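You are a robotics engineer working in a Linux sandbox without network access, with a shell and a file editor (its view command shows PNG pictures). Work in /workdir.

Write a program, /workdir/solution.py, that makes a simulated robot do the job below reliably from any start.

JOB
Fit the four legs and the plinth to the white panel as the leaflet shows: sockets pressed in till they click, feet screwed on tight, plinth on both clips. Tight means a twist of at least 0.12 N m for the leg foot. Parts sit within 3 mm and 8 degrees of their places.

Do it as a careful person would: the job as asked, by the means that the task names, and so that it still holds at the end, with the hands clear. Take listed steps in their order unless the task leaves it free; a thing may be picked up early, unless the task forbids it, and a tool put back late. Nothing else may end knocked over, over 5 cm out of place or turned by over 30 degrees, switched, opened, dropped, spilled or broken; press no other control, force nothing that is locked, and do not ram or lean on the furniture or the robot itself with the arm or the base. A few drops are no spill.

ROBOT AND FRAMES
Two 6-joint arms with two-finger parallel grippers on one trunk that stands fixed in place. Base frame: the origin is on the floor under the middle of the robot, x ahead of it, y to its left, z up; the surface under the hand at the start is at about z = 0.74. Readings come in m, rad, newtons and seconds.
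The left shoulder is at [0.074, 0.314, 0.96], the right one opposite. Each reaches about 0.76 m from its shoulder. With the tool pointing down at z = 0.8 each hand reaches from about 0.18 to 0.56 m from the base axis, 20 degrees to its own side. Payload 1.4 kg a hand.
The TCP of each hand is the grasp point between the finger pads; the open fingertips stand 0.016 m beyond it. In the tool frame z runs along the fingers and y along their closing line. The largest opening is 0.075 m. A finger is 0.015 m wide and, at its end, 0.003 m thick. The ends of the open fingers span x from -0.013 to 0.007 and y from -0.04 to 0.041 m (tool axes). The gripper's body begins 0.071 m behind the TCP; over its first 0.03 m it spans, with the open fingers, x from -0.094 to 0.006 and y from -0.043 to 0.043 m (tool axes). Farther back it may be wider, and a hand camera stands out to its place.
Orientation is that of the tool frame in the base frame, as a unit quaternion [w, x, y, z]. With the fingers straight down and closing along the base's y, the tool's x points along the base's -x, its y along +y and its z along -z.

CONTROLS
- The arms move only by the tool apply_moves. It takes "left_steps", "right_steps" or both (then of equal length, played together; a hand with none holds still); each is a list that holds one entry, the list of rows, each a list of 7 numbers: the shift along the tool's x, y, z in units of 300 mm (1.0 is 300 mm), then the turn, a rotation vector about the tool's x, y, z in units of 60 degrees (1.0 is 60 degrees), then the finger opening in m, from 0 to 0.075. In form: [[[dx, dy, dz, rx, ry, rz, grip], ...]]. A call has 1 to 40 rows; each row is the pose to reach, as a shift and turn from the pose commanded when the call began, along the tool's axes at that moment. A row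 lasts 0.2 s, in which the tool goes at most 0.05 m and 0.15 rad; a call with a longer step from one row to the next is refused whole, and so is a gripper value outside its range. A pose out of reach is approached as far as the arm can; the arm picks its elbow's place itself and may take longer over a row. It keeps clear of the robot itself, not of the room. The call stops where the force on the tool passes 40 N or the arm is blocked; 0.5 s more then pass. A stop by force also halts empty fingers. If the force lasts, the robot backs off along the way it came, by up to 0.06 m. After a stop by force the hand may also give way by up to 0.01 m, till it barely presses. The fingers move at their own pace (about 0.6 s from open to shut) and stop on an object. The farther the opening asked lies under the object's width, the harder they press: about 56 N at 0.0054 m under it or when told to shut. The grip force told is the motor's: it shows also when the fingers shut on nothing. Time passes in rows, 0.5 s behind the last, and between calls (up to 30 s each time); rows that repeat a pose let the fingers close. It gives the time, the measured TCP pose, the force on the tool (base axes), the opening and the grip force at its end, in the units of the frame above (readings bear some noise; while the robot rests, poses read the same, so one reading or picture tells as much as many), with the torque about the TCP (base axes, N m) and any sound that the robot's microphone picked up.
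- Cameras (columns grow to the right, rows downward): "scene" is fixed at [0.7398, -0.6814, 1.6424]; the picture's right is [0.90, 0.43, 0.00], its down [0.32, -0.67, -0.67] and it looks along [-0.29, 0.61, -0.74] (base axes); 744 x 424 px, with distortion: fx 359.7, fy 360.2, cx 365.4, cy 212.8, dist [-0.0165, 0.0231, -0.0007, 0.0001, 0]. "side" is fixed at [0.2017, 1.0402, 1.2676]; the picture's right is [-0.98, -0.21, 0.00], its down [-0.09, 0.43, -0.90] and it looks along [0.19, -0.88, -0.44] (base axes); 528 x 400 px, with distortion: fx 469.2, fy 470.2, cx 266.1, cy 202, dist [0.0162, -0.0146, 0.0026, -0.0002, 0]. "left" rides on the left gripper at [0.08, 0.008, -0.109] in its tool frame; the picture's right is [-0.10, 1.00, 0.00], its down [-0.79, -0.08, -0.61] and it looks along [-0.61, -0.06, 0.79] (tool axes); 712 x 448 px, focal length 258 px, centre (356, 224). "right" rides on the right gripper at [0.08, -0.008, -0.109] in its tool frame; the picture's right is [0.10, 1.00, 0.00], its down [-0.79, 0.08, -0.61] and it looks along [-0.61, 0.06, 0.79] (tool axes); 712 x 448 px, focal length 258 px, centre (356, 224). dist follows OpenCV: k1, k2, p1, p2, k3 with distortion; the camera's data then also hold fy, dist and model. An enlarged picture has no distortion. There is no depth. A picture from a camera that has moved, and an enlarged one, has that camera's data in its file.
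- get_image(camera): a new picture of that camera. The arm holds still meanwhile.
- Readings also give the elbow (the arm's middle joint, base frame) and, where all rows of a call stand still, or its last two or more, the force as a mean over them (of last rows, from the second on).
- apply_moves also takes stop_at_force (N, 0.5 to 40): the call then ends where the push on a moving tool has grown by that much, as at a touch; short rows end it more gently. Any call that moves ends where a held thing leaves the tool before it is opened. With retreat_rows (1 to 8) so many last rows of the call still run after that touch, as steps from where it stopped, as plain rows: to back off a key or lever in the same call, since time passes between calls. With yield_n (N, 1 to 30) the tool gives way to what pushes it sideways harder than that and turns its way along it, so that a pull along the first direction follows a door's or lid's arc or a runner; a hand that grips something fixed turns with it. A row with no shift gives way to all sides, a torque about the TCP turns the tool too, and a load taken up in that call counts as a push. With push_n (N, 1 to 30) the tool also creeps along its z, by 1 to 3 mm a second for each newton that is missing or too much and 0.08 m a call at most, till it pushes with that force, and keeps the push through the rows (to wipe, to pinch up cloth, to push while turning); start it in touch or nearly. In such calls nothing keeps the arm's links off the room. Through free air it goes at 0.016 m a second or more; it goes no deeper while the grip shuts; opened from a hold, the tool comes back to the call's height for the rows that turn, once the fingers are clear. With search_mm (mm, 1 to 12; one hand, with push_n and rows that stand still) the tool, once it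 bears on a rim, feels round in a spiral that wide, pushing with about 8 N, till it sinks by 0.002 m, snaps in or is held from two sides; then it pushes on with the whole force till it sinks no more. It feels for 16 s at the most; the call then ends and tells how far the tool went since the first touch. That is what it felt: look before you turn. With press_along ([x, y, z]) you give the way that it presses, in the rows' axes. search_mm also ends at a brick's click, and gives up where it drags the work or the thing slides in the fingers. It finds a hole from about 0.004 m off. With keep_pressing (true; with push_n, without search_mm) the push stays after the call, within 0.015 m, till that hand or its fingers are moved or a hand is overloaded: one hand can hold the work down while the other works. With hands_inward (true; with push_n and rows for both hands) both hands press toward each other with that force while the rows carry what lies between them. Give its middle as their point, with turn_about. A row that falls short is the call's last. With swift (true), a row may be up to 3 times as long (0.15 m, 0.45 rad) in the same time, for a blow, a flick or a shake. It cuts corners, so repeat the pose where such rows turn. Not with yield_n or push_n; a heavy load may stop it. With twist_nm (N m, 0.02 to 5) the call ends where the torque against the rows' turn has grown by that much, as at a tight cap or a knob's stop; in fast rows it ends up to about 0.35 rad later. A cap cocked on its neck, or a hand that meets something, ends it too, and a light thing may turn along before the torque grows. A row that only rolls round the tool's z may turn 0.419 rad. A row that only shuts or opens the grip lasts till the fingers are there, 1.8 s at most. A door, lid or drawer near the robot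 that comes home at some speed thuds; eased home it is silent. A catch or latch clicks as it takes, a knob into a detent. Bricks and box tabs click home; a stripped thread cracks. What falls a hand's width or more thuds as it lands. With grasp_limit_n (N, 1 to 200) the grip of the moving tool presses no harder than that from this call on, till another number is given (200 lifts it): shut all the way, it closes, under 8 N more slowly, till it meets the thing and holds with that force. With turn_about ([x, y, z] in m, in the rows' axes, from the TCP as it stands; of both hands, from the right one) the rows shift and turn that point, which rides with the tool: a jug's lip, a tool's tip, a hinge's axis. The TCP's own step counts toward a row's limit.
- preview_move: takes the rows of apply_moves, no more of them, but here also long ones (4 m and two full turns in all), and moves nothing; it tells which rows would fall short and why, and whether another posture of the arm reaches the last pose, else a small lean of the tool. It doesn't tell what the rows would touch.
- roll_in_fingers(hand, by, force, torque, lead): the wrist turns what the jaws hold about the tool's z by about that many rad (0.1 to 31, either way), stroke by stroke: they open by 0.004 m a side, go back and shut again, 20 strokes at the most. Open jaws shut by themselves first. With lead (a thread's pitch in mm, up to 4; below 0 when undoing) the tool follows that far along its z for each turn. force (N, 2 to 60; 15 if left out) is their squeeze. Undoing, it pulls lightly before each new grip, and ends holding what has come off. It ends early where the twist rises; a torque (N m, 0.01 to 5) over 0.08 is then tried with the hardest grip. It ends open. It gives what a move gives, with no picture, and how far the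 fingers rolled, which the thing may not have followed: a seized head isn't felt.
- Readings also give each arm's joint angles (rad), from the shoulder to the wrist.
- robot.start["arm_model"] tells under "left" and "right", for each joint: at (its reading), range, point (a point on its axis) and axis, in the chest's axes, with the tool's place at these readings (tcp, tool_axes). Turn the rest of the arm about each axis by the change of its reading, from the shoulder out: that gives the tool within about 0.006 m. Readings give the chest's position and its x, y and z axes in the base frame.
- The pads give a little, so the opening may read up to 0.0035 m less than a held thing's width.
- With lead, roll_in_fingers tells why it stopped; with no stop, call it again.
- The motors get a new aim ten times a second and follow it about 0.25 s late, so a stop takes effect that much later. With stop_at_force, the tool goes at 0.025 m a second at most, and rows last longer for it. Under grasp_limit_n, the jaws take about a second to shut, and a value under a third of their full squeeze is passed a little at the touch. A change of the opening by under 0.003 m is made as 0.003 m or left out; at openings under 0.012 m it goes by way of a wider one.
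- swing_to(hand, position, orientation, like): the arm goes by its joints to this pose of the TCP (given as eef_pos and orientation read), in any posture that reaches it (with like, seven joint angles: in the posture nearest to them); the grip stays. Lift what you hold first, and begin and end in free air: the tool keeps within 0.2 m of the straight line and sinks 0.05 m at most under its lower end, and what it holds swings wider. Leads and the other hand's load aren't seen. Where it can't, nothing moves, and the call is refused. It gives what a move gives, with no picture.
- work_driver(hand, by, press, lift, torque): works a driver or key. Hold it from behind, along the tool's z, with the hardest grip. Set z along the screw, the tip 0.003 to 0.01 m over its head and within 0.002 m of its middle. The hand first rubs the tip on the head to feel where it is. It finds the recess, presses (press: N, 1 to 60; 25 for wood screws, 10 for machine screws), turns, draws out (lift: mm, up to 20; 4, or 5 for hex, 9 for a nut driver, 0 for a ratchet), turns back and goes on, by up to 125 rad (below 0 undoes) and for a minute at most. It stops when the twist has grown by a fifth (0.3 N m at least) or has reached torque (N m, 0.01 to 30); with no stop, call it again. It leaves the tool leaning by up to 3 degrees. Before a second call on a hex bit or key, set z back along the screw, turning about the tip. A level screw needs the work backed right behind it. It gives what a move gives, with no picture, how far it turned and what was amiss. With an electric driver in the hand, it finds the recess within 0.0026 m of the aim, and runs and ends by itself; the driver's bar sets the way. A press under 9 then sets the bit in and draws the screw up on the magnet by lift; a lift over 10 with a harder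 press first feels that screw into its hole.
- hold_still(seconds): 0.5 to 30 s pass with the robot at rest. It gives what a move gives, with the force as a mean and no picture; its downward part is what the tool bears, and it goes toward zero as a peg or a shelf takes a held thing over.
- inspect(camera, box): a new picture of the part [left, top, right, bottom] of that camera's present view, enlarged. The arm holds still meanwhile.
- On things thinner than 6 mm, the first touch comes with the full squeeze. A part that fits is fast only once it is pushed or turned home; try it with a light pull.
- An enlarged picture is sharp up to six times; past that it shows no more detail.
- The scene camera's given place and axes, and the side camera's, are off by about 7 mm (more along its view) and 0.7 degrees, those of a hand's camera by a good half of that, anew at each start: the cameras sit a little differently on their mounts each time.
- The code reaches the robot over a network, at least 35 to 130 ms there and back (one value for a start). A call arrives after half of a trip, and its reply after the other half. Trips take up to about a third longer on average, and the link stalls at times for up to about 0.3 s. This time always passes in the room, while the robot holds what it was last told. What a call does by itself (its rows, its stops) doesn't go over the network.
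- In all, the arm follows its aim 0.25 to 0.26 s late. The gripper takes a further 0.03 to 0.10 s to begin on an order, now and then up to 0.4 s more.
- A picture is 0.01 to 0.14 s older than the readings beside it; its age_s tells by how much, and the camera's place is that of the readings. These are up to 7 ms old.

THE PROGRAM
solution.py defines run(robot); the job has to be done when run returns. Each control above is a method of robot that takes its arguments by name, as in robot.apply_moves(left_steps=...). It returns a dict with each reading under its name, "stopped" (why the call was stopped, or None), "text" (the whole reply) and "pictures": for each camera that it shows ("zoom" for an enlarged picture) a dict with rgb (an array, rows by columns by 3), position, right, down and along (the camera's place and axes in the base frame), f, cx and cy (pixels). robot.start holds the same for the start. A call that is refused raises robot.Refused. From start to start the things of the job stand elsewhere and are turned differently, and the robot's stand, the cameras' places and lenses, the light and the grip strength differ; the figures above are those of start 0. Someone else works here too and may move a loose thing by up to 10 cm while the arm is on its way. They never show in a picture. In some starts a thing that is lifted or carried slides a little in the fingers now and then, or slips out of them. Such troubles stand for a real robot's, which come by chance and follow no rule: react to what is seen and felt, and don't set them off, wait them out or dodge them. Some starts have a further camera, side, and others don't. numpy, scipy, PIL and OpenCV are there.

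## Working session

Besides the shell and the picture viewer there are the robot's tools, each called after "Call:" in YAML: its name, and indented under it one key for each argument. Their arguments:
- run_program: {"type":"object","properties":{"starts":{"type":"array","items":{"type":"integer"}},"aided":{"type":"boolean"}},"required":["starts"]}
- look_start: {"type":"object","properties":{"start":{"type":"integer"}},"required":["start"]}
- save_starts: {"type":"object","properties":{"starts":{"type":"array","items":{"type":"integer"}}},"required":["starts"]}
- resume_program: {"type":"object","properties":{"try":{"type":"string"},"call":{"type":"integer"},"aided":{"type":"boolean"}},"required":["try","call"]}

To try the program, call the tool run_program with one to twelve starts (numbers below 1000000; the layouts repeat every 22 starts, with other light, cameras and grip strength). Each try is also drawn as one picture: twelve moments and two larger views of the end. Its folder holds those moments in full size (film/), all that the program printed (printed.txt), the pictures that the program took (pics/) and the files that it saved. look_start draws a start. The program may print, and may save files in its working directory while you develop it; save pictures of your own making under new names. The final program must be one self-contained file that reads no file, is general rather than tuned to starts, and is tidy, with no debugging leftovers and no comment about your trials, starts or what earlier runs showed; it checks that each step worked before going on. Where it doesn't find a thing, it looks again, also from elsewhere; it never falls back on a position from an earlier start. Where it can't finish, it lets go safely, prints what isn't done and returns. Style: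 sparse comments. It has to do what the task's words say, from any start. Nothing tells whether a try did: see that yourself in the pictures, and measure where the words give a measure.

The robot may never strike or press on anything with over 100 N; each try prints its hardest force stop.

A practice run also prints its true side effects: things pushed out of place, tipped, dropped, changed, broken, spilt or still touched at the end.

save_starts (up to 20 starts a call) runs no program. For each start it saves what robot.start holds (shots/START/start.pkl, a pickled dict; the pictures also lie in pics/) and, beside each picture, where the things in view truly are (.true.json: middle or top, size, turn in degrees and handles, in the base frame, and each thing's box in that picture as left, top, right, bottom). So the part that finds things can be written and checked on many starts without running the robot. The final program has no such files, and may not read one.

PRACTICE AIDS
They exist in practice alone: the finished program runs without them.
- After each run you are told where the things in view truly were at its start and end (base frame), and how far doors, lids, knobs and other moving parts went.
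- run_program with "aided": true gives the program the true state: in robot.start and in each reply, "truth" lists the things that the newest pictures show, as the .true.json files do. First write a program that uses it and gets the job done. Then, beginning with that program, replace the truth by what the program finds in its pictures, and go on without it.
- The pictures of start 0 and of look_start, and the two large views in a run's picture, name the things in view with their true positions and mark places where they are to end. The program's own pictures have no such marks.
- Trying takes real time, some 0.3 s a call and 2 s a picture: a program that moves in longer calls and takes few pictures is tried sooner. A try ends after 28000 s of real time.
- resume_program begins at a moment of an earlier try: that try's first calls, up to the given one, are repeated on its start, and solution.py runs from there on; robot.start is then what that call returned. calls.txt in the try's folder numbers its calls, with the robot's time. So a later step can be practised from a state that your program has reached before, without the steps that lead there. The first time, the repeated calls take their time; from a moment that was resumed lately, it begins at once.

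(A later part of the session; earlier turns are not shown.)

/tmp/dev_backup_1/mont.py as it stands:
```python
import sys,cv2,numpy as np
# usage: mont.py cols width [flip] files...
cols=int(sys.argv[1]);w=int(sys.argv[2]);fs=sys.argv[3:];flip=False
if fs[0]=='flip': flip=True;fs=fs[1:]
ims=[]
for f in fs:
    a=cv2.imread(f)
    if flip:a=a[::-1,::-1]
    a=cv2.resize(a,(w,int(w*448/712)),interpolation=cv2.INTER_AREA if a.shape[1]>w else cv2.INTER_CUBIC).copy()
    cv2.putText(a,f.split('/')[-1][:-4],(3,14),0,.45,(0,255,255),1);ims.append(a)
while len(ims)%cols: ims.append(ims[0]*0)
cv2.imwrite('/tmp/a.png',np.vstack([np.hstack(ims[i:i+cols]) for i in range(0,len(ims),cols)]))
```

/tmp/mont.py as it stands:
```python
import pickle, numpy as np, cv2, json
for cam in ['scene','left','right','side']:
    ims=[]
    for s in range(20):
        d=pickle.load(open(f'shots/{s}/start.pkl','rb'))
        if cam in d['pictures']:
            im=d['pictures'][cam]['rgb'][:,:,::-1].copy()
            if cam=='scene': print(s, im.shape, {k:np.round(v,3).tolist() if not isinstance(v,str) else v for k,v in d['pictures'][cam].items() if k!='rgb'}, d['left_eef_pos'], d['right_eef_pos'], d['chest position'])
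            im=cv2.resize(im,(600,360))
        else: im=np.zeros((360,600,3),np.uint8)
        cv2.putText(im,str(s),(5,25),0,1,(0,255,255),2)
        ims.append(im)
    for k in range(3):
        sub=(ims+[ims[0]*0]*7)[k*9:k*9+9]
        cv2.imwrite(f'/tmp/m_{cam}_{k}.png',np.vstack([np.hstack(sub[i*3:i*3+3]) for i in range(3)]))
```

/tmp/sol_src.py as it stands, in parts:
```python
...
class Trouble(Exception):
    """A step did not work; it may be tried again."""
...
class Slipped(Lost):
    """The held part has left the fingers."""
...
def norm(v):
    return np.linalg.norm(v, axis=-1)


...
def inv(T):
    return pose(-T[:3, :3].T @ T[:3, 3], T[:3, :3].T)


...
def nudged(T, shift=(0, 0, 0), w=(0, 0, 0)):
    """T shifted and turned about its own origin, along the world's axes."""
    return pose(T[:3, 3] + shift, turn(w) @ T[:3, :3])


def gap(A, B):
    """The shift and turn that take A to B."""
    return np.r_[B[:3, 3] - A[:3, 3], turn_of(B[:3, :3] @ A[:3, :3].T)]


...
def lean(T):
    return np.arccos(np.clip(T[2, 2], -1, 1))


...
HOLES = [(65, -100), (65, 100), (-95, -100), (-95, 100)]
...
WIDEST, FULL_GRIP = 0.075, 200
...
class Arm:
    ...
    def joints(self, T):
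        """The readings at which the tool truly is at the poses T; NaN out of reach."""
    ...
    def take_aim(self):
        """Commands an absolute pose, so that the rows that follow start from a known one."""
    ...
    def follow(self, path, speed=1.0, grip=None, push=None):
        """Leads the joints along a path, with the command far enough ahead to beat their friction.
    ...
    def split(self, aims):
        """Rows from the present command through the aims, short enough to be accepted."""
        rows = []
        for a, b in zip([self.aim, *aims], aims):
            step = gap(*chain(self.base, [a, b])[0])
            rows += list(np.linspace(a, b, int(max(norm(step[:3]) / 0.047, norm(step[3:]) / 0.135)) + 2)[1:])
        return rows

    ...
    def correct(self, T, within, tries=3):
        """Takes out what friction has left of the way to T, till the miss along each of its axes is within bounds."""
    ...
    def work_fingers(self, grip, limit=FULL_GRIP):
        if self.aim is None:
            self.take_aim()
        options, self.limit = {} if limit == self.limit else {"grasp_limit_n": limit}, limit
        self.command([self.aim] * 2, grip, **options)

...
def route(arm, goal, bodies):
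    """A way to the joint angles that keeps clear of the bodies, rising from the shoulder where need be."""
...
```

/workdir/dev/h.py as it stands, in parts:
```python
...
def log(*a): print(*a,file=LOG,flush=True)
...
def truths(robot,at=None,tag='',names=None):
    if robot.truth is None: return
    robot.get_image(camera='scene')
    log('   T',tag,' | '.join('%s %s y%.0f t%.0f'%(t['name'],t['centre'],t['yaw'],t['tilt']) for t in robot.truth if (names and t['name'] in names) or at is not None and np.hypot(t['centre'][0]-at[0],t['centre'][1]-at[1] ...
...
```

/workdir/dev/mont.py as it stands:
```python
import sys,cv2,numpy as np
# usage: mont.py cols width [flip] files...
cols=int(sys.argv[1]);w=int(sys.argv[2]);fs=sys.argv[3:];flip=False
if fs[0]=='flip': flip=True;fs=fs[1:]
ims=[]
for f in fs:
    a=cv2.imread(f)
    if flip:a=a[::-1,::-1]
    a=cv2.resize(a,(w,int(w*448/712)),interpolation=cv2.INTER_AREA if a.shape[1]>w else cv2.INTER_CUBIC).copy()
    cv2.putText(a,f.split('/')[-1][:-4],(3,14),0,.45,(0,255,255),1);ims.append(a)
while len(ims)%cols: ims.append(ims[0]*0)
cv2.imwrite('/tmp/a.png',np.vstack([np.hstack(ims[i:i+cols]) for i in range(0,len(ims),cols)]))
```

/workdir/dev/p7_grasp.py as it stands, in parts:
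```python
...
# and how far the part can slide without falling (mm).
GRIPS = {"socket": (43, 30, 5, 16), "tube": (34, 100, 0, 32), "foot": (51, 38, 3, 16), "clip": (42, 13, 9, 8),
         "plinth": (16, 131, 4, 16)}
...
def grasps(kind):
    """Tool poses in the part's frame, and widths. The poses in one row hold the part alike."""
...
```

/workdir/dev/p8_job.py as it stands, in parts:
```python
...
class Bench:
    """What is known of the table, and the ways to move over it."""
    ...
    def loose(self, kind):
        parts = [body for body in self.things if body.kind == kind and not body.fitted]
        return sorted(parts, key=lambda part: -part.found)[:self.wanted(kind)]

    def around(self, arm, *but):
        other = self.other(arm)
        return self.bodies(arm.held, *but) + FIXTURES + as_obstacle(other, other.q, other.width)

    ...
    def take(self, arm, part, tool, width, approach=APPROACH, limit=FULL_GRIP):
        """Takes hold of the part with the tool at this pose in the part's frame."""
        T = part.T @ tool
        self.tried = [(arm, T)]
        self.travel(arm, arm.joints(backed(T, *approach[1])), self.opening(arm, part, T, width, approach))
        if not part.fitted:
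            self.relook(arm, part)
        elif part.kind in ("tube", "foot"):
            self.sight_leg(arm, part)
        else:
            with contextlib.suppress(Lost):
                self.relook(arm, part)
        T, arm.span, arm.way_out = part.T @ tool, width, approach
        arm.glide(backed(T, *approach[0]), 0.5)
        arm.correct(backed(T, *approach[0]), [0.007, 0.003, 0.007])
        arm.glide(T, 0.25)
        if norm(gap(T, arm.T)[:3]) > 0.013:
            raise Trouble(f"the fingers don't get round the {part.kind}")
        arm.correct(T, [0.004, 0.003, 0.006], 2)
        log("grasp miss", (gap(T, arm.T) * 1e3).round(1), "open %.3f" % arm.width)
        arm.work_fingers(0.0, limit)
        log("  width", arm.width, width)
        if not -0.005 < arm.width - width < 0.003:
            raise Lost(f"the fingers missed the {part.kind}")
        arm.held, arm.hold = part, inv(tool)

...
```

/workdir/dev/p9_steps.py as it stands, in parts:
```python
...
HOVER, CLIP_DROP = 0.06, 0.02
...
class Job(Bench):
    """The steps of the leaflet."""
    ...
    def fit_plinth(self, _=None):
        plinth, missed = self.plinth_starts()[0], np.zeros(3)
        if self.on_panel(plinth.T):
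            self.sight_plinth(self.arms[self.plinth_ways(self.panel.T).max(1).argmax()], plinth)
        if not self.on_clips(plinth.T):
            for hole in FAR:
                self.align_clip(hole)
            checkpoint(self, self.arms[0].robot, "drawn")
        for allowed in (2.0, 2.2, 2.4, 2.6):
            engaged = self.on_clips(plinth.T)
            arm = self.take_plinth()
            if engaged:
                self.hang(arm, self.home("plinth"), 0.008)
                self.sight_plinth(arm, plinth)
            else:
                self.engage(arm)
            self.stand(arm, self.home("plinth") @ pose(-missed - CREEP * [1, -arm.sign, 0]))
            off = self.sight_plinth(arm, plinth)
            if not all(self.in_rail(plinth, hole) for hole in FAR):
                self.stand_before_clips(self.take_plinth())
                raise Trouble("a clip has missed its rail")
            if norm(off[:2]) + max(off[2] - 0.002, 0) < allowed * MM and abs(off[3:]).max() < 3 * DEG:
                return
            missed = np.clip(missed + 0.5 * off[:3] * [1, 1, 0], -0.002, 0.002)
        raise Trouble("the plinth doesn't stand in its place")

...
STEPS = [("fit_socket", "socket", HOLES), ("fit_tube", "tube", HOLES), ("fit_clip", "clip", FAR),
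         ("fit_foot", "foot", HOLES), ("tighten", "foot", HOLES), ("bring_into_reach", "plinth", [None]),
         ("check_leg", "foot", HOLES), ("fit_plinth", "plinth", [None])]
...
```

```bash
cd /workdir/dev; cat L; ./L 066_start37 | sed -n '/fit_socket (-95, -100)/,/!!!!!/p' | head -20;  ./L 066_start44 | sed -n '1,/fit_socket (65, 100)/p' | cut -c1-160 | grep -v "swing_to\|anchor" | head -70; ./L 066_start37 | sed -n '/fit_clip (65, 100)/,/!!!!!/p' | cut -c1-400| head -20
```

```text
#!/bin/bash
# dev/L run : the log without noise
grep -v -E 'apply_moves  stops so far: [0-9]+(, the hardest at [0-9]+ N)?$|^trim|^seated' /workdir/runs/$1/log.txt
##### fit_socket (-95, -100) t350 t300
plan socket value 3.45 right [0.2871 0.1875 0.7662] lean 1 tilt 20 None
  #264 t351 swing_to {'hand': 'left', 'like': [0.651, 0.805, 0.0, 1.119, 0.846, 1.552, -0.068]} 
  #267 t357 swing_to {'hand': 'right', 'like': [-0.761, -0.454, 0.0, 1.817, 1.115, 1.562, -0.009]} 
relook socket 0.77 167 [  1.9  -0.2   1.7 -16.  -18.1  -0.1]
  [v013]
  correct [-0.5  2.8  2.4 13.5 -1.7 -3.2] [  1.8  -6.4   4.3 -11.6   2.1  -6.2]
  correct [-1.8 -2.2 -4.9 -8.9  8.3 -1.3] [ 0.4  6.4  6.2 -1.1  3.3 -2.8]
  correct [ 1.2  0.   2.6 -2.  -5.  -0.7] [-0.4 -1.3 -8.2  9.5 -5.3  1.5]
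grasp miss [-1.2 -0.  -2.6  2.   5.   0.7] open 0.075
  width 0.0536 0.043000000000000003
!!!!! the fingers missed the socket
##### fit_socket (-95, -100) t418 t452
plan socket value 3.47 right [0.2863 0.1881 0.7676] lean 1 tilt 20 None
  #350 t470 swing_to {'hand': 'right', 'like': [-0.744, -0.45, 0.0, 1.813, 1.131, 1.569, 0.002]} 
relook socket 0.75 162 [  2.    0.4  -0.1  -9.6 -16.5  -0.2]
  [v015]
  correct [-0.2  0.4 -2.2  0.2  4.6 -5. ] [-0.5  5.6 -2.  -2.9  2.9 -5.6]
  correct [-1.2  0.5 -0.4 -2.9  1.8  0.7] [ 2.3  4.6 -7.8  6.2  0.  -1.7]
grasp miss [ 1.2 -0.5  0.4  2.9 -1.8 -0.7] open 0.075
leaflet 0.8256572
stock [('tube', 0.82, [0.591, 0.254, 0.8], 1), ('tube', 0.71, [0.631, 0.396, 0.8], 1), ('tube', 0.8, [0.327, 0.552, 0.799], 0), ('tube', 0.72, [0.379, 0.547, 0.
== checkpoint 117 stock
##### fit_socket (65, -100) t67 t124
plan socket value 3.42 left [0.4947 0.3629 0.7593] lean 29 tilt 35 None
relook socket 0.77 120 [  0.2  -0.1  -0.4   2.6 -12.6  -0. ]
  [v001]
  correct [ 1.6 -0.   1.4  2.2 -3.9 -0.9] [-1.3 -0.1 -6.1  2.   1.7  0.2]
  correct [ 2.2  2.   1.6 -0.7 -9.   2. ] [ 4.4 -2.1 -4.1 -2.8 -2.2 -2.2]
grasp miss [-2.2 -2.  -1.6  0.7  9.  -2. ] open 0.075
  width 0.0538 0.043000000000000003
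!!!!! the fingers missed the socket
== checkpoint 126 fault
panel 0.79 874 [-0.5 -0.3  0.5 -0.7  4.3 -0.7]
leaflet 0.8281544
stock [('tube', 0.72, [0.631, 0.396, 0.8], 1), ('tube', 0.7, [0.589, 0.251, 0.801], 1), ('tube', 0.76, [0.38, 0.547, 0.8], 0), ('foot', 0.83, [0.316, -0.183, 0.
== checkpoint 197 stock
##### fit_socket (65, -100) t198 t235
plan socket value 3.39 left [0.4958 0.3618 0.7592] lean 29 tilt 35 None
relook socket 0.77 132 [  0.5  -0.3  -0.1   1.  -19.5   2.5]
  [v003]
  correct [-0.5  0.5 -0.2 -2.2 -2.3 -2. ] [ 2.2 -2.3  5.3 -3.8 -3.  -4. ]
  correct [ 1.6  0.4 -0.4 -0.6 -4.2 -2.9] [ 0.5  3.6 -5.4 -1.4 -1.7 -3.4]
grasp miss [-1.6 -0.4  0.4  0.6  4.2  2.9] open 0.061
  width 0.0535 0.043000000000000003
!!!!! the fingers missed the socket
== checkpoint 206 fault
panel 0.83 876 [ 0.5 -0.1  0.3 -2.4 -0.3 -1.4]
leaflet 0.83496433
stock [('tube', 0.75, [0.588, 0.251, 0.802], 1), ('foot', 0.85, [0.464, -0.455, 0.762], 1), ('tube', 0.78, [0.38, 0.546, 0.8], 0), ('foot', 0.88, [0.619, -0.168
== checkpoint 277 stock
##### fit_socket (65, -100) t303 t338
plan socket value 3.38 left [0.495  0.3605 0.7606] lean 29 tilt 35 None
relook socket 0.77 133 [  0.5   1.4  -1.2   1.2 -18.2   1.7]
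  [v005]
  correct [-0.6  0.6 -2.   0.6  4.2  2.9] [ 1.2  5.4 -1.   0.3  1.   1.7]
  correct [ 0.6  0.7 -1.2  0.3  3.6  1.4] [  1.3   8.4 -10.3   5.5   0.7   0.1]
grasp miss [-0.6 -0.7  1.2 -0.3 -3.6 -1.4] open 0.075
  width 0.0409 0.043000000000000003
hold 178 178 [  1.7   1.3  -0.4  -3.6 -10.    8.9]
  [v006]
hold 85 85 [-0.3 -0.1 -0.2  4.7  2.5 -0.3]
  [v007]
seat panel 0.92 142 [ 0.1  1.  -0.5  0.3  2.8  2.6]
  [v008]
seat panel 0.93 103 [-0.1 -0.3 -0.5  0.7  2.2  1.1]
  [v009]
  poke [-2.9 -0.2 -0.6]
  drag [-2.1 -0.3 -2.5] [ 4.8 -3.1  5.3]
  drag [-2.  -0.3 -2.6] [ 1.5 -1.5  6.4]
  drag [-1.8  0.  -3. ] [-0.5  0.6  7. ]
  drag [-1.6  0.  -3.3] [ 2.8 -1.6  6.9]
  drag [ 0.8  0.3 -5.8] [ 2.5 -1.9  4.7]
  press 4 [0. 0. 0.] [ 0.4 -0.8  3.8] [-6.7  5.5  4.4]
  press 9 [0. 0. 0.] [-0.2 -0.4  0.7] [ 0.6 -1.7 10.4]
  press 14 [0. 0. 0.] [-1.9  1.1 -2.3] [ 1.5 -0.8 15.8]
  #304 t398 apply_moves  heard: snap | stopped in row 3 (left hand): the arm was blocked; the commanded pose is now the measured one
  press 18 [0. 0. 0.] [ 1.2 -1.2 -2.1] [-1.2  1.   2.4]
relook socket 0.68 154 [ 0.8  0.6 -1.4 -2.6 -6.1  0. ]
  [v010]
== checkpoint 311 fit_socket
##### fit_socket (65, 100) t405 t338
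##### fit_clip (65, 100) t780 t829
plan clip value 2.06 left [0.2773 0.3653 0.7476] lean 1 tilt 46 None
  #606 t835 swing_to {'hand': 'right', 'like': [0.093, 0.475, 0.0, 1.471, 1.031, 1.169, -1.299]} 
  #609 t841 swing_to {'hand': 'left', 'like': [-0.754, -0.459, 0.0, 1.815, 1.122, 1.562, -0.005]} 
relook clip 0.99 143 [  0.1  -0.8   1.5 -14.8 -12.3   1.5]
  [v059]
  correct [-2.1 -1.4  2.4 -6.3  5.2  1.7] [ 2.8 -6.3  8.2  6.8  0.5 -0.9]
  correct [ -0.   -8.2  -6.  -17.3  -9.5  -6.8] [-14.5  20.4  15.7 -26.6 -19.8  -6.1]
  correct [  0.1  -7.   -4.2 -22.1  -7.6  -3.7] [-11.   20.6   9.  -14.7 -21.   -7.7]
grasp miss [-0.1  6.8  4.2 22.   7.7  2.9] open 0.074
  #617 t852 apply_moves  stopped in row 1 (left hand): the force on the tool passed its limit at 40 N (the readings are from after the stop); the commanded pose is now the measured one
  width 0.0 0.042
!!!!! the fingers missed the clip
##### fit_clip (65, 100) t902 t938
plan clip value 1.91 left [0.2806 0.3351 0.7461] lean 0 tilt 0 [0.4156 0.374  0.74  ]
  #694 t962 swing_to {'hand': 'left', 'like': [-0.756, -0.457, 0.0, 1.82, 1.122, 1.562, -0.007]} 
relook clip 0.98 136 [ 0.2 -0.2  1.9  7.5 -9.4  0.5]
  [v061]
  correct [ 1.1  0.3  2.7 -2.7 -8.9 -1.9] [  3.3 -14.6   0.1   5.5  -2.9  -5.2]
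  correct [ 2.  -0.7  2.5  2.8 -6.6  4.3] [-4.9 -9.7 -4.5  7.4  2.5  9.2]
```

```bash
cd /workdir/runs/066_start37; ls v059* v060* v061*; python3 /workdir/dev/mont.py 1 1400 v060_fault.jpg; cp /tmp/a.png /tmp/b.png; python3 /workdir/dev/mont.py 2 700 v059_relook.jpg v061_relook.jpg; grep -n "#617" log.txt | cut -c1-700; cat printed.txt | head
```

```text
v059_relook.jpg
v059_relook.pkl
v060_fault.jpg
v061_relook.jpg
v061_relook.pkl
472:  #617 t852 apply_moves  stopped in row 1 (left hand): the force on the tool passed its limit at 40 N (the readings are from after the stop); the commanded pose is now the measured one
fit socket (near right leg): the fingers missed the socket
fit clip (far left leg): the fingers missed the clip
All steps are done.
```

View /tmp/b.png

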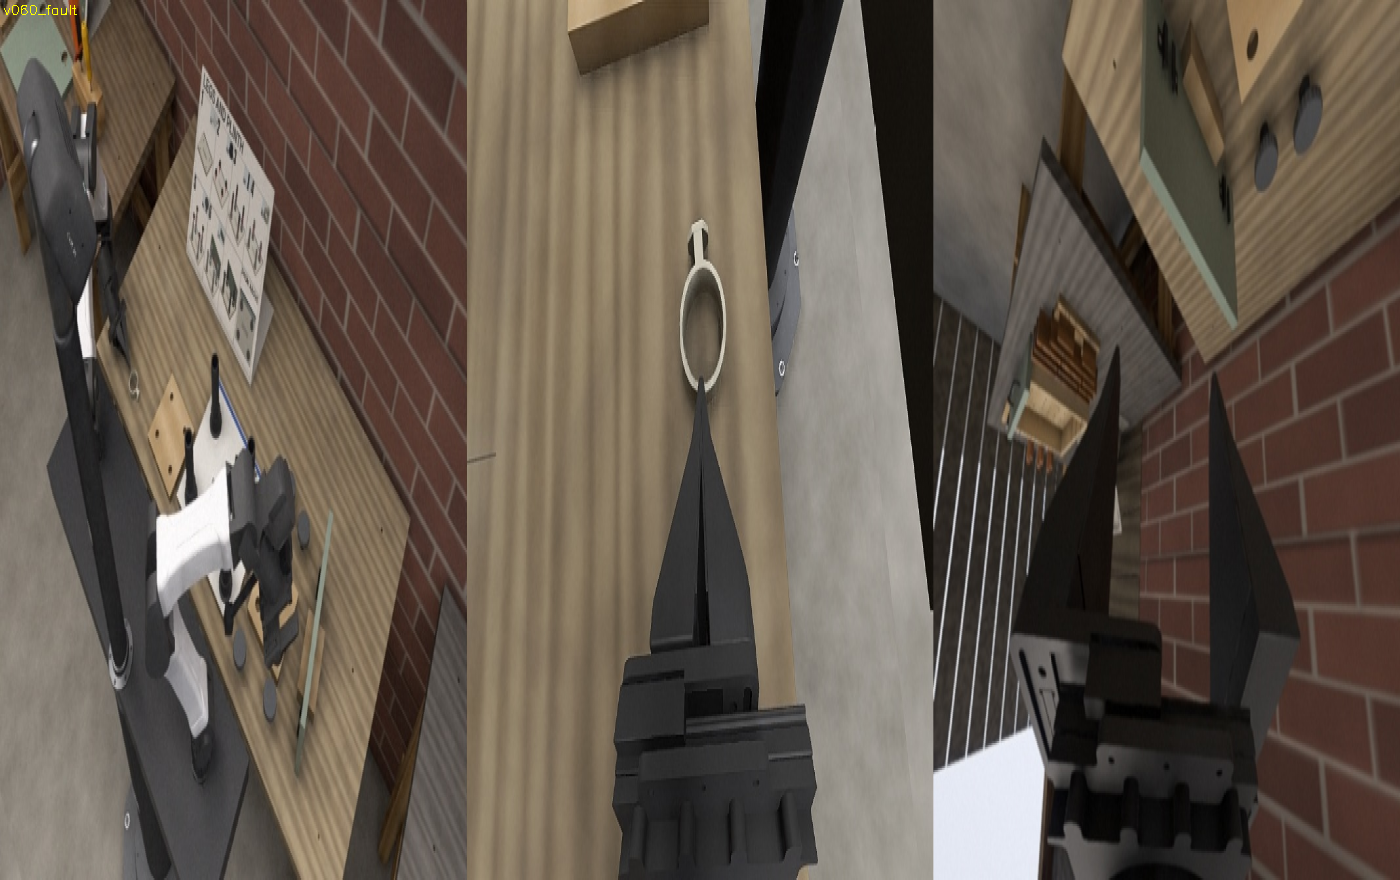

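View /tmp/a.png

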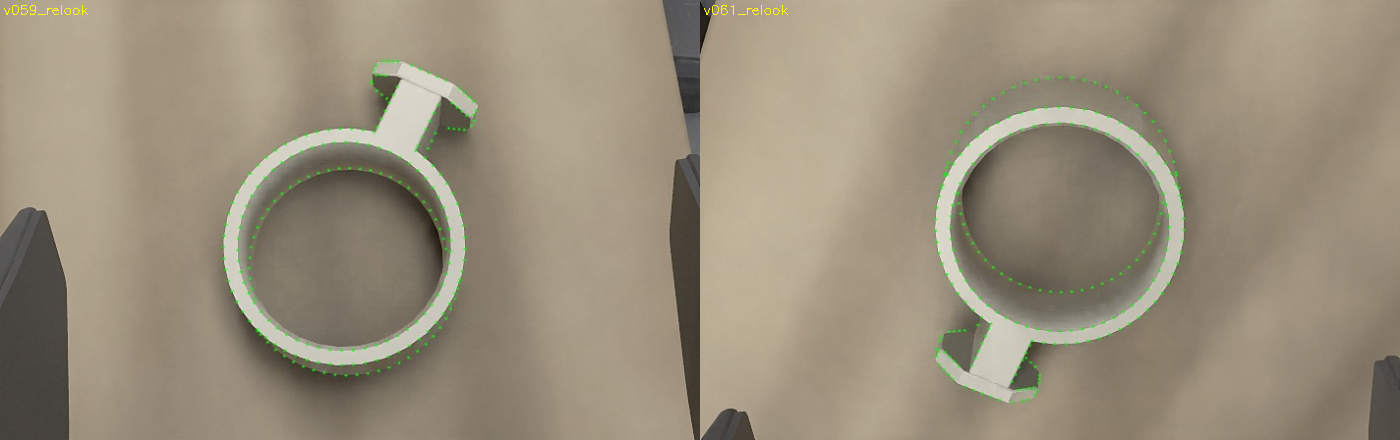

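```bash
cd /workdir/runs; for r in 064_* 065_* 066_*; do echo "== $r"; awk '/stood/{s=$0; f=1} /plinth off/{ if(f){print "   " s " -> " $0; f=0} } /  head/{print "        " $0}' $r/log.txt | sed 's/  */ /g' | sed -E 's/(\.[0-9])[0-9]+/\1/g' | cut -c1-150; done 2>/dev/null | head -120
```

```text
== 064_start22
== 065_start32
 stood [2.4 5.3 3.1] [ 1.9 -0.5 6.5] -> plinth off [0.7 1.3 1.9] [ 0.6 -0.4 0.3]
 head [ -3.4 -101.2 30.6]
 head [-3.3 99.2 28.5]
== 065_start33
== 065_start34
 stood [-0.2 1.3 2.1] [-0.6 -0.2 4.3] -> plinth off [-1.2 -2.6 1.2] [ 0.4 0.0 -0.2]
 head [ -2.2 -98.0 30.9]
 head [ -2.9 102.1 29.3]
 stood [-1.1 3.7 1.8] [ 0.1 -1.9 5.9] -> plinth off [ 0.7 -0.3 0.9] [ 0.4 -0.3 0.2]
 head [ -2.9 -101.0 31.3]
 head [-2.5 99.4 29.3]
== 065_start35
 stood [1.6 2.5 2.6] [-4.5 -1.6 3.3] -> plinth off [-0.9 -0.2 1.7 ] [ 0.6 -0.2 0.2]
 head [ -2.8 -98.7 30.4]
 head [ -2.2 101.7 28.2]
== 065_start38
 stood [2. 3.1 2.4] [-6.1 -3.2 4.5] -> plinth off [ 1.0 -0.7 1.1] [ 0.0 -0.1 -0.4]
 head [ -3.6 -99.7 30.2]
 head [ -4.9 100.6 30.1]
== 065_start41
 stood [-0.1 2.5 2.4] [-3.3 0. 3.9] -> plinth off [-1.2 -1.6 1.6] [ 0.5 -0.2 0.3 ]
 head [ -2.1 -98.1 30.4]
 head [ -1.8 102.3 28.9]
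 stood [1.1 4. 3.4] [-2.8 -0.8 6.5] -> plinth off [2.1 0.0 1.9] [ 0.6 -0.5 0.2]
 head [ -3.9 -100.3 30.7]
 head [ -3.5 101.4 28.5]
== 066_start26
 stood [0.6 1.5 1.2] [-1.8 -3. 3.5] -> plinth off [-0.4 -1.3 0.7] [ 0.0 -0.2 -0.4]
 head [ -2.2 -98.9 30.7 ]
 head [ -3.8 101.4 30.2]
== 066_start33
 stood [-0.4 2.5 1.9] [ 2.3 -0.7 4.7] -> plinth off [-1.1 -0.7 1.1] [ 0.1 -0.1 -0.1]
 head [ -2.0 -99.5 30.4 ]
 head [ -2.8 100.6 29.9 ]
== 066_start37
 stood [1. 4.6 1.6] [-3.8 -1.1 5.5] -> plinth off [-0.1 0.8 1.1] [ 0.1 -0.2 -0.2]
 head [ -2.5 -101.2 30.4]
 head [-3.9 98.6 29.9]
== 066_start40
 stood [-0.7 4.1 1.7] [-5.1 -2.2 4.1] -> plinth off [-0.6 -0.6 1.4] [ 0.5 -0.1 -0.2]
 head [ -2.4 -99.7 30.8]
 head [ -3.4 100.7 29.1]
== 066_start44
 stood [1.2 3. 1.3] [9.9 4.5 5.4] -> plinth off [-1.1 1.2 1.1] [ 0.4 -0.1 -0.1]
 head [ -2.3 -100.1 31.0]
 head [-2.8 99.3 29.4]
== 066_start45
 stood [4. 4.4 2.7] [-8.9 -0.2 3.1] -> plinth off [15.7 2.4 1.3] [ 0.6 -0.2 0.4]
 stood [0.2 2.1 2.5] [-2.5 -0.3 4.4] -> plinth off [-0.1 -1.9 0.4 ] [ 0.2 -0.2 -0.1]
 head [ -2.6 -98.4 31.1]
 head [ -3.6 102.2 30.6]
== 066_start46
 stood [-0.1 1. 1.4] [-0.8 -0.5 3.7] -> plinth off [-1.6 -1.2 1.1] [ 0.2 0.1 -0.2 ]
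 head [ -1.8 -98.7 30.3]
 head [ -2.5 102.1 30.1]
 stood [1.7 3. 2.7] [4.6 2.3 7.7] -> plinth off [ 1.0 -0.3 2.0] [ 0.5 -0.3 -0.0 ]
 head [ -3.0 -99.1 30.0]
 head [ -3.1 101.1 28.5]
== 066_start47
 stood [-0.5 4.3 2.7] [3.7 1.4 4. ] -> plinth off [-1.0 0.7 1.0] [ 0.1 -0.1 -0.1]
 head [ -2.3 -100.5 30.6]
 head [-2.8 99.4 30.2]
```

```bash
cd /workdir/runs; python3 - <<'E'
import glob,re,numpy as np
rows=[]
for f in sorted(glob.glob('06[3-6]_*/log.txt')):
    L=open(f).read().split('\n')
    for i,l in enumerate(L):
        if l.startswith('grasp miss'):
            v=np.array([float(x) for x in re.search(r'\[([^\]]+)\]',l).group(1).split()])
            w=next(x for x in L[i:i+8] if x.startswith('  width')).split()
            rows.append((np.linalg.norm(v[:3]),float(w[1]),float(w[2]),f[:12],v[:3]))
n=np.array([r[0] for r in rows]);print(len(rows),np.percentile(n,[50,90,99]))
for r in sorted(rows,key=lambda r:-r[0])[:12]: print('%.1f %.4f %.4f'%r[:3],r[3],r[4])
print('misses')
for r in rows:
    if not -0.005<r[1]-r[2]<0.003: print('%.1f %.4f %.4f'%r[:3],r[3],r[4])
E
```

```text
455 [1.55563492 2.88269452 4.29590388]
8.0 0.0000 0.0420 066_start37/ [-0.1  6.8  4.2]
5.6 0.0331 0.0340 066_start37/ [-1.8 -0.2 -5.3]
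4.9 0.0407 0.0420 066_start45/ [-3.   0.1 -3.9]
4.3 0.0507 0.0510 065_start33/ [-2.3 -2.  -3.1]
4.3 0.0327 0.0340 066_start44/ [-2.2 -0.5 -3.7]
4.3 0.0396 0.0420 066_start40/ [ 2.7 -0.   3.3]
4.2 0.0327 0.0340 065_start35/ [1.2 2.1 3.4]
4.0 0.0407 0.0420 066_start46/ [3.2 0.6 2.3]
4.0 0.0330 0.0340 066_start44/ [-1.2  2.4 -2.9]
3.9 0.0324 0.0340 066_start33/ [-3.2 -0.2 -2.3]
3.9 0.0330 0.0340 066_start45/ [1.5 1.9 3.1]
3.9 0.0407 0.0420 066_start46/ [3.1 0.7 2.3]
misses
0.8 0.0530 0.0420 065_start33/ [-0.5  0.6  0.1]
0.8 0.0491 0.0420 065_start33/ [ 0.1  0.7 -0.3]
0.8 0.0550 0.0420 065_start33/ [ 0.2 -0.8  0.2]
1.0 0.0542 0.0420 065_start33/ [-0.5 -0.2  0.9]
0.9 0.0554 0.0420 065_start33/ [-0.3 -0.   0.8]
1.9 0.0550 0.0420 065_start33/ [0.1 0.  1.9]
1.0 0.0546 0.0420 065_start33/ [-0.9 -0.4  0.1]
1.7 0.0554 0.0420 065_start33/ [-1.4 -0.4 -0.9]
1.9 0.0550 0.0420 065_start33/ [ 0.5 -1.   1.5]
2.1 0.0545 0.0420 065_start34/ [1.9 0.1 0.8]
3.7 0.0000 0.0430 066_start26/ [-3.2 -0.2 -1.9]
1.4 0.0000 0.0420 066_start33/ [ 0.7 -0.9  0.8]
2.9 0.0536 0.0430 066_start37/ [-1.2 -0.  -2.6]
8.0 0.0000 0.0420 066_start37/ [-0.1  6.8  4.2]
3.4 0.0538 0.0430 066_start44/ [-2.2 -2.  -1.6]
1.7 0.0535 0.0430 066_start44/ [-1.6 -0.4  0.4]
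```

```bash
cd /workdir/runs/066_start44; ls | grep -v "^v[0-9]\|^state_" ; ls film pics | head -30; tail -3 calls.txt | cut -c1-200; history 2>/dev/null | tail -3; ls -t /tmp/bash_jobs.$UID | head -3; grep -l "plinth off \[" /tmp/bash_jobs.$UID/*/stdout | tail -5
```

```text
calls.txt
film
film.png
log.txt
pics
printed.txt
solution.py
film:
00_0s.png
01_49s.png
02_123s.png
03_216s.png
04_360s.png
05_555s.png
06_849s.png
07_1047s.png
08_1292s.png
09_1592s.png
10_2173s.png
11_2427s.png

pics:
000_left.json
000_left.png
000_right.json
000_right.png
000_scene.json
000_scene.png
000_side.json
000_side.png
001_left.json
001_left.png
002_right.json
002_right.png
015_left.json
015_left.png
018_left.json
1510 2425.3 s apply_moves
1511 2426.3 s apply_moves
1512 2427.2 s apply_moves
3d6df419c82b
```

```bash
cd /workdir/runs; grep -l "left the tool\|slipped" */log.txt | tr '\n' ' '; echo; for f in $(grep -l "left the tool\|slipped" 0[3-6]*/log.txt); do echo "== $f"; grep -v "correct\|anchor\|^  \[v\|swing_to\|checkpoint" $f | grep -B4 "left the tool\|slipped" | cut -c1-130 | head -7; done 2>/dev/null | head -120
```

```text
054_start11/log.txt 054_start13/log.txt 055_start15/log.txt 065_start41/log.txt 
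== 054_start11/log.txt
plinth grasp right 4 2.191721804062294 2.191721804062294
relook plinth 0.94 120 [-5.7  1.8 -4.3  6.7 38.1 -1. ]
grasp miss [-0.6 -0.  -0.8  2.1 -0.5 -1.6] open 0.048
  width 0.0157 0.016
  #670 t834 apply_moves  stopped in row 2 (right hand): the held thing left the tool; the commanded pose is now the measured one
!!!!! a part slipped out of the fingers
== 054_start13/log.txt
plinth grasp right 3 2.296127575791589 2.296127575791589
relook plinth 0.96 92 [ 0.1  0.2 -2.7 -7.2  4.   4.2]
grasp miss [ 1.2  1.9  1.   4.9 -0.5 -2.1] open 0.048
  width 0.016 0.016
  #678 t873 apply_moves  stopped in row 2 (right hand): the held thing left the tool; the commanded pose is now the measured one
!!!!! a part slipped out of the fingers
== 055_start15/log.txt
plinth grasp right 2 2.527865834872796 2.3238873048731197
relook plinth 0.92 123 [  4.2   1.   -0.4   2.2 -30.9   2.9]
grasp miss [-0.7  0.9 -1.1  4.6  3.5 -2.8] open 0.048
  width 0.0158 0.016
  #1513 t2361 apply_moves  stopped in row 7 (right hand): the held thing left the tool; the commanded pose is now the measured one
!!!!! a part slipped out of the fingers
== 065_start41/log.txt
plinth grasp right 4 2.456958086965976 2.0802999939571367
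relook plinth 0.76 117 [ 0.4 -0.3 -0.  -5.2  0.3  1.8]
grasp miss [-1.2  0.4 -0.9  2.1  5.5  0.1] open 0.048
  width 0.016 0.016
  #1427 t2331 apply_moves  stopped in row 7 (right hand): the held thing left the tool; the commanded pose is now the measured one
!!!!! a part slipped out of the fingers
```

```bash
cd /workdir/runs; for f in 05[5-9]*/log.txt 06*/log.txt; do grep -H "^plan " $f | awk -v f=$f '{for(i=1;i<=NF;i++) if($i=="lean" && $(i+1)>45) print substr(f,1,12), $0}' ; done | cut -d: -f2- | cut -c1-150 | head -40; cat /workdir/dev/e15.py
```

```text
plan foot value 3.04 right [ 0.3433 -0.2022  0.7573] lean 59 tilt 40 None
plan foot value 1.67 right [ 0.577  -0.3087  0.7564] lean 63 tilt 80 [ 0.3299 -0.5514  0.7485]
plan foot value 2.93 right [ 0.3226 -0.5676  0.758 ] lean 63 tilt 45 None
CASES=[l.split() for l in open('/workdir/dev/cases.txt') if l.strip()]
def run2(robot):
    def off(c):
        B=restore(robot,c[0],int(c[1]))[0]
        return abs(max(a.reply['clock'] for a in B.arms)-robot.start['clock'])+sum(abs(np.array(a.reply[a.side+'_eef_pos'])-robot.start[a.side+'_eef_pos']).sum() for a in B.arms)*100
    c=min(CASES,key=off);log('case',c,off(c))
    B=upgrade(restore(robot,c[0],int(c[1]))[0])
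    if len(c)>2: STEPS[:]=[s for s in STEPS if s[0] in c[2].split(',')]
    work(B,unsure=False)
```

```bash
cd /workdir/dev; ./L 066_start45 | sed -n '/##### fit_plinth/,$p' | grep -v "anchor\|correct\|swing_to\|^  \[v" | sed -E 's/(\.[0-9]{2})[0-9]+/\1/g' | cut -c1-150 | head -70; echo; ./LL 066_start26 200 | grep -B8 -A3 '!!!!!' | cut -c1-260
```

```text
##### fit_plinth None t2023 t2013
measure clip 0.78 153 [  0.    0.5  -0.9   2.3   2.  -25.4] first 0.78 152
clip off -2.11
regrip left 2 of 2 1.77
regrip left 2 of 2 1.77
route -0.00 0.01 3
relook clip 0.68 62 [  1.8   0.6  -1.8   1.    1.2 -10.8]
grasp miss [ 2.2  0.2  1.6 -5.8 -5.2  2. ] open 0.07
  width 0.03 0.04
route -0.01 0.00 3
measure clip 0.83 173 [ 0.5 -0.4 -0.7  0.   5.1 58.6] first 0.83 173
clip off 3.35
regrip left -3 of -3 1.60
regrip left -3 of -3 1.60
route -0.00 0.01 3
relook clip 0.67 55 [ 1.1 -0.4 -1.7  2.6  0.3 -7.6]
grasp miss [ 0.1 -0.2  0.9 -1.3 -1.3  2.6] open 0.07
  width 0.03 0.04
route -0.00 0.00 3
measure clip 0.75 145 [ 0.6  0.1 -0.9  4.9  5.3 53.7] first 0.75 145
clip off 3.07
regrip left -3 of -3 1.59
regrip left -3 of -3 1.59
route -0.00 0.01 3
relook clip 0.60 47 [  1.6   0.1  -1.3   1.1   0.1 -10.2]
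grasp miss [ 1.2  0.6  1.  -6.1  2.2  2. ] open 0.07
  width 0.03 0.04
route -0.01 0.00 3
measure clip 0.78 145 [-0.5  1.1 -0.7  1.3  5.2 73.2] first 0.78 145
clip off 4.19
measure clip 0.77 143 [ -0.   -0.2  -0.6   2.9   6.1 -10.7] first 0.77 143
clip off -1.82
== checkpoint 1269 drawn
plinth grasp right 4 2.56 1.10
relook plinth 0.95 147 [  1.9  -2.6  -1.   -8.3 -11.3   0. ]
grasp miss [-0.7  1.  -1.5  8.5  2.8  1.9] open 0.04
  width 0.01 0.01
weigh 5.53 [-1.4 -6.4  7.3 -1.3 -8.4  2.6] [ 1. -1. -1.  1.  1. -1.]
weigh 5.48 [-3.3 -8.   6.5  0.2 -3.   4.9] [ 1. -1. -1.  1.  1. -1.]
carry 0.01
weigh 4.19 [ 0.3 -1.6 -8.8  2.4 -3.  -2.9] [ 1.  1.  1. -1.  1.  1.]
measure plinth 0.70 615 [-2.  -2.2  4.8  4.6 -2.2  8.8] first 0.70 615
plinth off [12.73 -4.43 36.00] [-0.27  0.54   0.70]
== checkpoint 1296 hover
  trimmed [-1.2  2.5 37. ] [ 0.55 -0.98 -0.08]
  lowered [-0.4  0.7 19.9] [-3.9 -1.4  0.9]
  trimmed [-1.5  4.8 34.4] [ 0.20 -0.89  0.06]
  lowered [-2.4  8.9 22.9] [ 3.7 -0.3 -0.3]
  trimmed [-1.9  0.4 34.6] [ 0.16 -0.83 -0.26]
  lowered [-2.1  2.6 17.6] [0.  0.  1.4]
measure plinth 0.80 610 [  0.7  -6.7   0.9 -54.3  14.   -3.6] first 0.80 610
plinth off [ 0.03 -3.71 18.41] [-2.91  0.19 -0.11]
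measure clip 0.00 0 [0. 0. 0. 0. 0. 0.] first 0.00 0
!!!!! the clip is not to be seen
== checkpoint 1345 fault
  trimmed [4.7 1.5 4.3] [ 0.12 -1.36  0.25 ]
  lowered [3.9 2.  0.1] [-12.   -0.1  -3.4]
  stood [4.  4.4 2.7] [-8.9 -0.2  3.1]
panel 0.99 295 [-0.1 -0.4  0.   5.6 -2.2 -0.5]
leaflet 0.96
stock [] [ 0.53 -0.07  0.82]
== checkpoint 1432 stock
##### fit_plinth None t2347 t2383
measure plinth 0.77 778 [ 0.1  0.2  2.   8.7  0.6 -1.6] first 0.77 777
plinth off [15.78  2.45  1.31] [ 0.63 -0.26  0.42]
measure clip 0.83 193 [ -1.1   0.4   0.1  -2.4  -0.1 -85.1] first 0.83 193
clip off -0.68
measure clip 0.82 193 [  0.2  -0.   -0.3   7.5   1.1 -14.5] first 0.82 193
clip off -2.65
regrip right 3 of 3 1.77

  #169 t231 apply_moves  heard: snap
  press 18 [0. 0. 0.] [-0.3  0.3 -5.5] [-3.3 -1.7 18.8]
relook socket 0.68 143 [-2.1  2.1 -1.  -1.6  0.2  0. ]
##### fit_socket (65, 100) t216 t237
plan socket value 3.89 left [0.4802 0.4657 0.7602] lean 1 tilt 10 None
relook socket 0.75 159 [  3.5  -0.4  -0.6  -0.2 -12.7   0.1]
grasp miss [-3.2 -0.2 -1.9 -0.4 12.8  7.3] open 0.075
  width 0.0 0.043000000000000003
!!!!! the fingers missed the socket
panel 0.83 848 [-0.4  1.2 -0.7 -2.9  0.6 -1.1]
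leaflet 0.7955654
stock [('tube', 0.83, [0.57, 0.238, 0.802], 1), ('tube', 0.81, [0.305, 0.46, 0.802], 0), ('tube', 0.69, [0.574, 0.165, 0.803], 1), ('tube', 0.65, [0.366, 0.372, 0.803], 1), ('socket', 0.76, [0.253, 0.
--
  press 14 [0. 0. 0.] [-1.2 -0.2 -0.7] [ 0.7 -1.4 15.5]
  #314 t451 apply_moves  heard: snap
  press 18 [0. 0. 0.] [-2.   1.3 -5.9] [-1.6  2.8 18.9]
relook socket 0.76 165 [-0.4 -0.9 -0.5 -2.9 -6.8 -0. ]
##### fit_socket (-95, 100) t457 t339
plan socket value 2.74 right [0.2534 0.1761 0.761 ] lean 28 tilt 50 None
relook socket 0.69 137 [ 2.7 -1.1  0.3  0.2  2.3  0.5]
  #330 t477 apply_moves  right hand out of reach, approached as far as the arm can: row 3 (row 3: the arm would meet the robot's body; short by 0.008 m and 0.017 rad)
!!!!! the right arm was stopped: fell short
panel 0.81 728 [-0.3 -0.2 -0.7  0.6  2.6 -0.8]
leaflet 0.7933893
stock [('tube', 0.76, [0.367, 0.371, 0.803], 1), ('tube', 0.78, [0.569, 0.239, 0.803], 1), ('tube', 0.81, [0.573, 0.164, 0.802], 1), ('foot', 0.81, [0.328, -0.574, 0.761], 1), ('socket', 0.71, [0.253,
```

```bash
cd /workdir/dev; rm -rf /tmp/dev_backup_3; cp -r /workdir/dev /tmp/dev_backup_3
python3 - <<'E'
import re
def sub(f,a,b):
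    s=open(f).read();assert s.count(a)==1,(f,a,s.count(a));open(f,'w').write(s.replace(a,b))
sub('p7_grasp.py','"socket": (43, 30, 5, 16)','"socket": (43, 32, 5, 16)')
sub('p8_job.py','''        if norm(gap(T, arm.T)[:3]) > 0.013:
            raise Trouble(f"the fingers don't get round the {part.kind}")
        arm.correct(T, [0.004, 0.003, 0.006], 2)
        log("grasp miss", (gap(T, arm.T) * 1e3).round(1), "open %.3f" % arm.width)
''','''        if norm(gap(T, arm.T)[:3]) < 0.013:
            arm.correct(T, [0.004, 0.003, 0.006], 2)
        log("grasp miss", (gap(T, arm.T) * 1e3).round(1), "open %.3f" % arm.width)
        if norm(gap(T, arm.T)[:3]) > 0.007:
            raise Trouble(f"the fingers don't get round the {part.kind}")
''')
sub('p9_steps.py','for allowed in (2.0, 2.2, 2.4, 2.6):','for allowed in (1.5, 1.7, 2.0, 2.3, 2.6):')
sub('chk2.py','108.6','104.3')
E
cat > e18.py <<'E'
_hover,_plan=Job.hover,Bench.plan
_count=collections.Counter()
DROPS={'tube':(0,3),'clip':(0,),'foot':(0,)}
def hover(self,arm,hole,T):
    k=arm.held.kind;n=_count[k];_count[k]+=1
    if n in DROPS.get(k,()):
        arm.take_aim();path=route(arm,arm.joints(nudged(T,HOVER*Z)@inv(arm.hold)),self.around(arm))
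        pts=np.vstack([np.linspace(a,b,10) for a,b in zip([arm.q]+list(path),path)])
        f=(arm.reply['clock']*7.3)%0.7
        arm.follow(pts[1:max(2,int(f*len(pts)))],0.7)
        log('DROP',k,'%.2f'%f,arm.tip)
        arm.held=None;arm.work_fingers(WIDEST);arm.robot.hold_still(seconds=3);truths(arm.robot,names=['leg '+k,'plinth '+k])
        raise Slipped('dropped on purpose')
    return _hover(self,arm,hole,T)
def plan(self,kind,end):
    parts=self.loose(kind)
    if kind=='foot' and parts and max(lean(p.T) for p in parts)>0.8:
        self.loose=lambda k:[max(parts,key=lambda p:lean(p.T))]
    try: return _plan(self,kind,end)
    finally: self.__dict__.pop('loose',None)
Job.hover,Bench.plan=hover,plan
STEPS[3:]=[("fit_foot","foot",HOLES[:1])]
MOST_FAILURES=5
E
python3 - <<'E'
exec(open('/workdir/dev/ld.py').read())
t,w=grasps('socket');print(sorted(np.round(np.degrees(np.arccos(-t[:,0,2,2]))).astype(int)))
GRIPS['socket']=(43,30,5,16);grasps.cache_clear()
t,w=grasps('socket');print(sorted(np.round(np.degrees(np.arccos(-t[:,0,2,2]))).astype(int)))
E
grep -h "   T " ../runs/*/log.txt | head -2 | cut -c1-250; python3 build.py h.py e18.py
```

```text
[np.int64(0), np.int64(10), np.int64(10), np.int64(15), np.int64(20), np.int64(20), np.int64(25), np.int64(30), np.int64(30), np.int64(35), np.int64(40), np.int64(40), np.int64(45), np.int64(50), np.int64(50), np.int64(55), np.int64(60), np.int64(60), np.int64(70), np.int64(70), np.int64(80), np.int64(80), np.int64(90), np.int64(100), np.int64(110), np.int64(120), np.int64(130)]
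[np.int64(0), np.int64(10), np.int64(10), np.int64(15), np.int64(20), np.int64(20), np.int64(25), np.int64(30), np.int64(30), np.int64(35), np.int64(40), np.int64(40), np.int64(45), np.int64(50), np.int64(50), np.int64(55), np.int64(60), np.int64(60), np.int64(70), np.int64(70), np.int64(80), np.int64(80), np.int64(90), np.int64(100), np.int64(110), np.int64(120)]
   T entered leg foot [0.363, 0.002, 0.906] {'yaw': -115.0, 'tilt': 3, 'foot_top_z': [0.883, 0.93]} | leg socket [0.365, 0.0, 0.768] {'yaw': -63.0, 'tilt': 1, 'foot_top_z': [0.747, 0.789]} | leg tube [0.364, 0.001, 0.826] {'yaw': 119.0, 'tilt': 1, 'f
   T rest leg foot [0.363, 0.004, 0.898] {'yaw': -116.0, 'tilt': 2, 'foot_top_z': [0.875, 0.922]} | leg socket [0.365, 0.0, 0.768] {'yaw': -56.0, 'tilt': 1, 'foot_top_z': [0.747, 0.789]} | leg tube [0.364, 0.001, 0.825] {'yaw': -98.0, 'tilt': 2, 'foo
2739 lines
```

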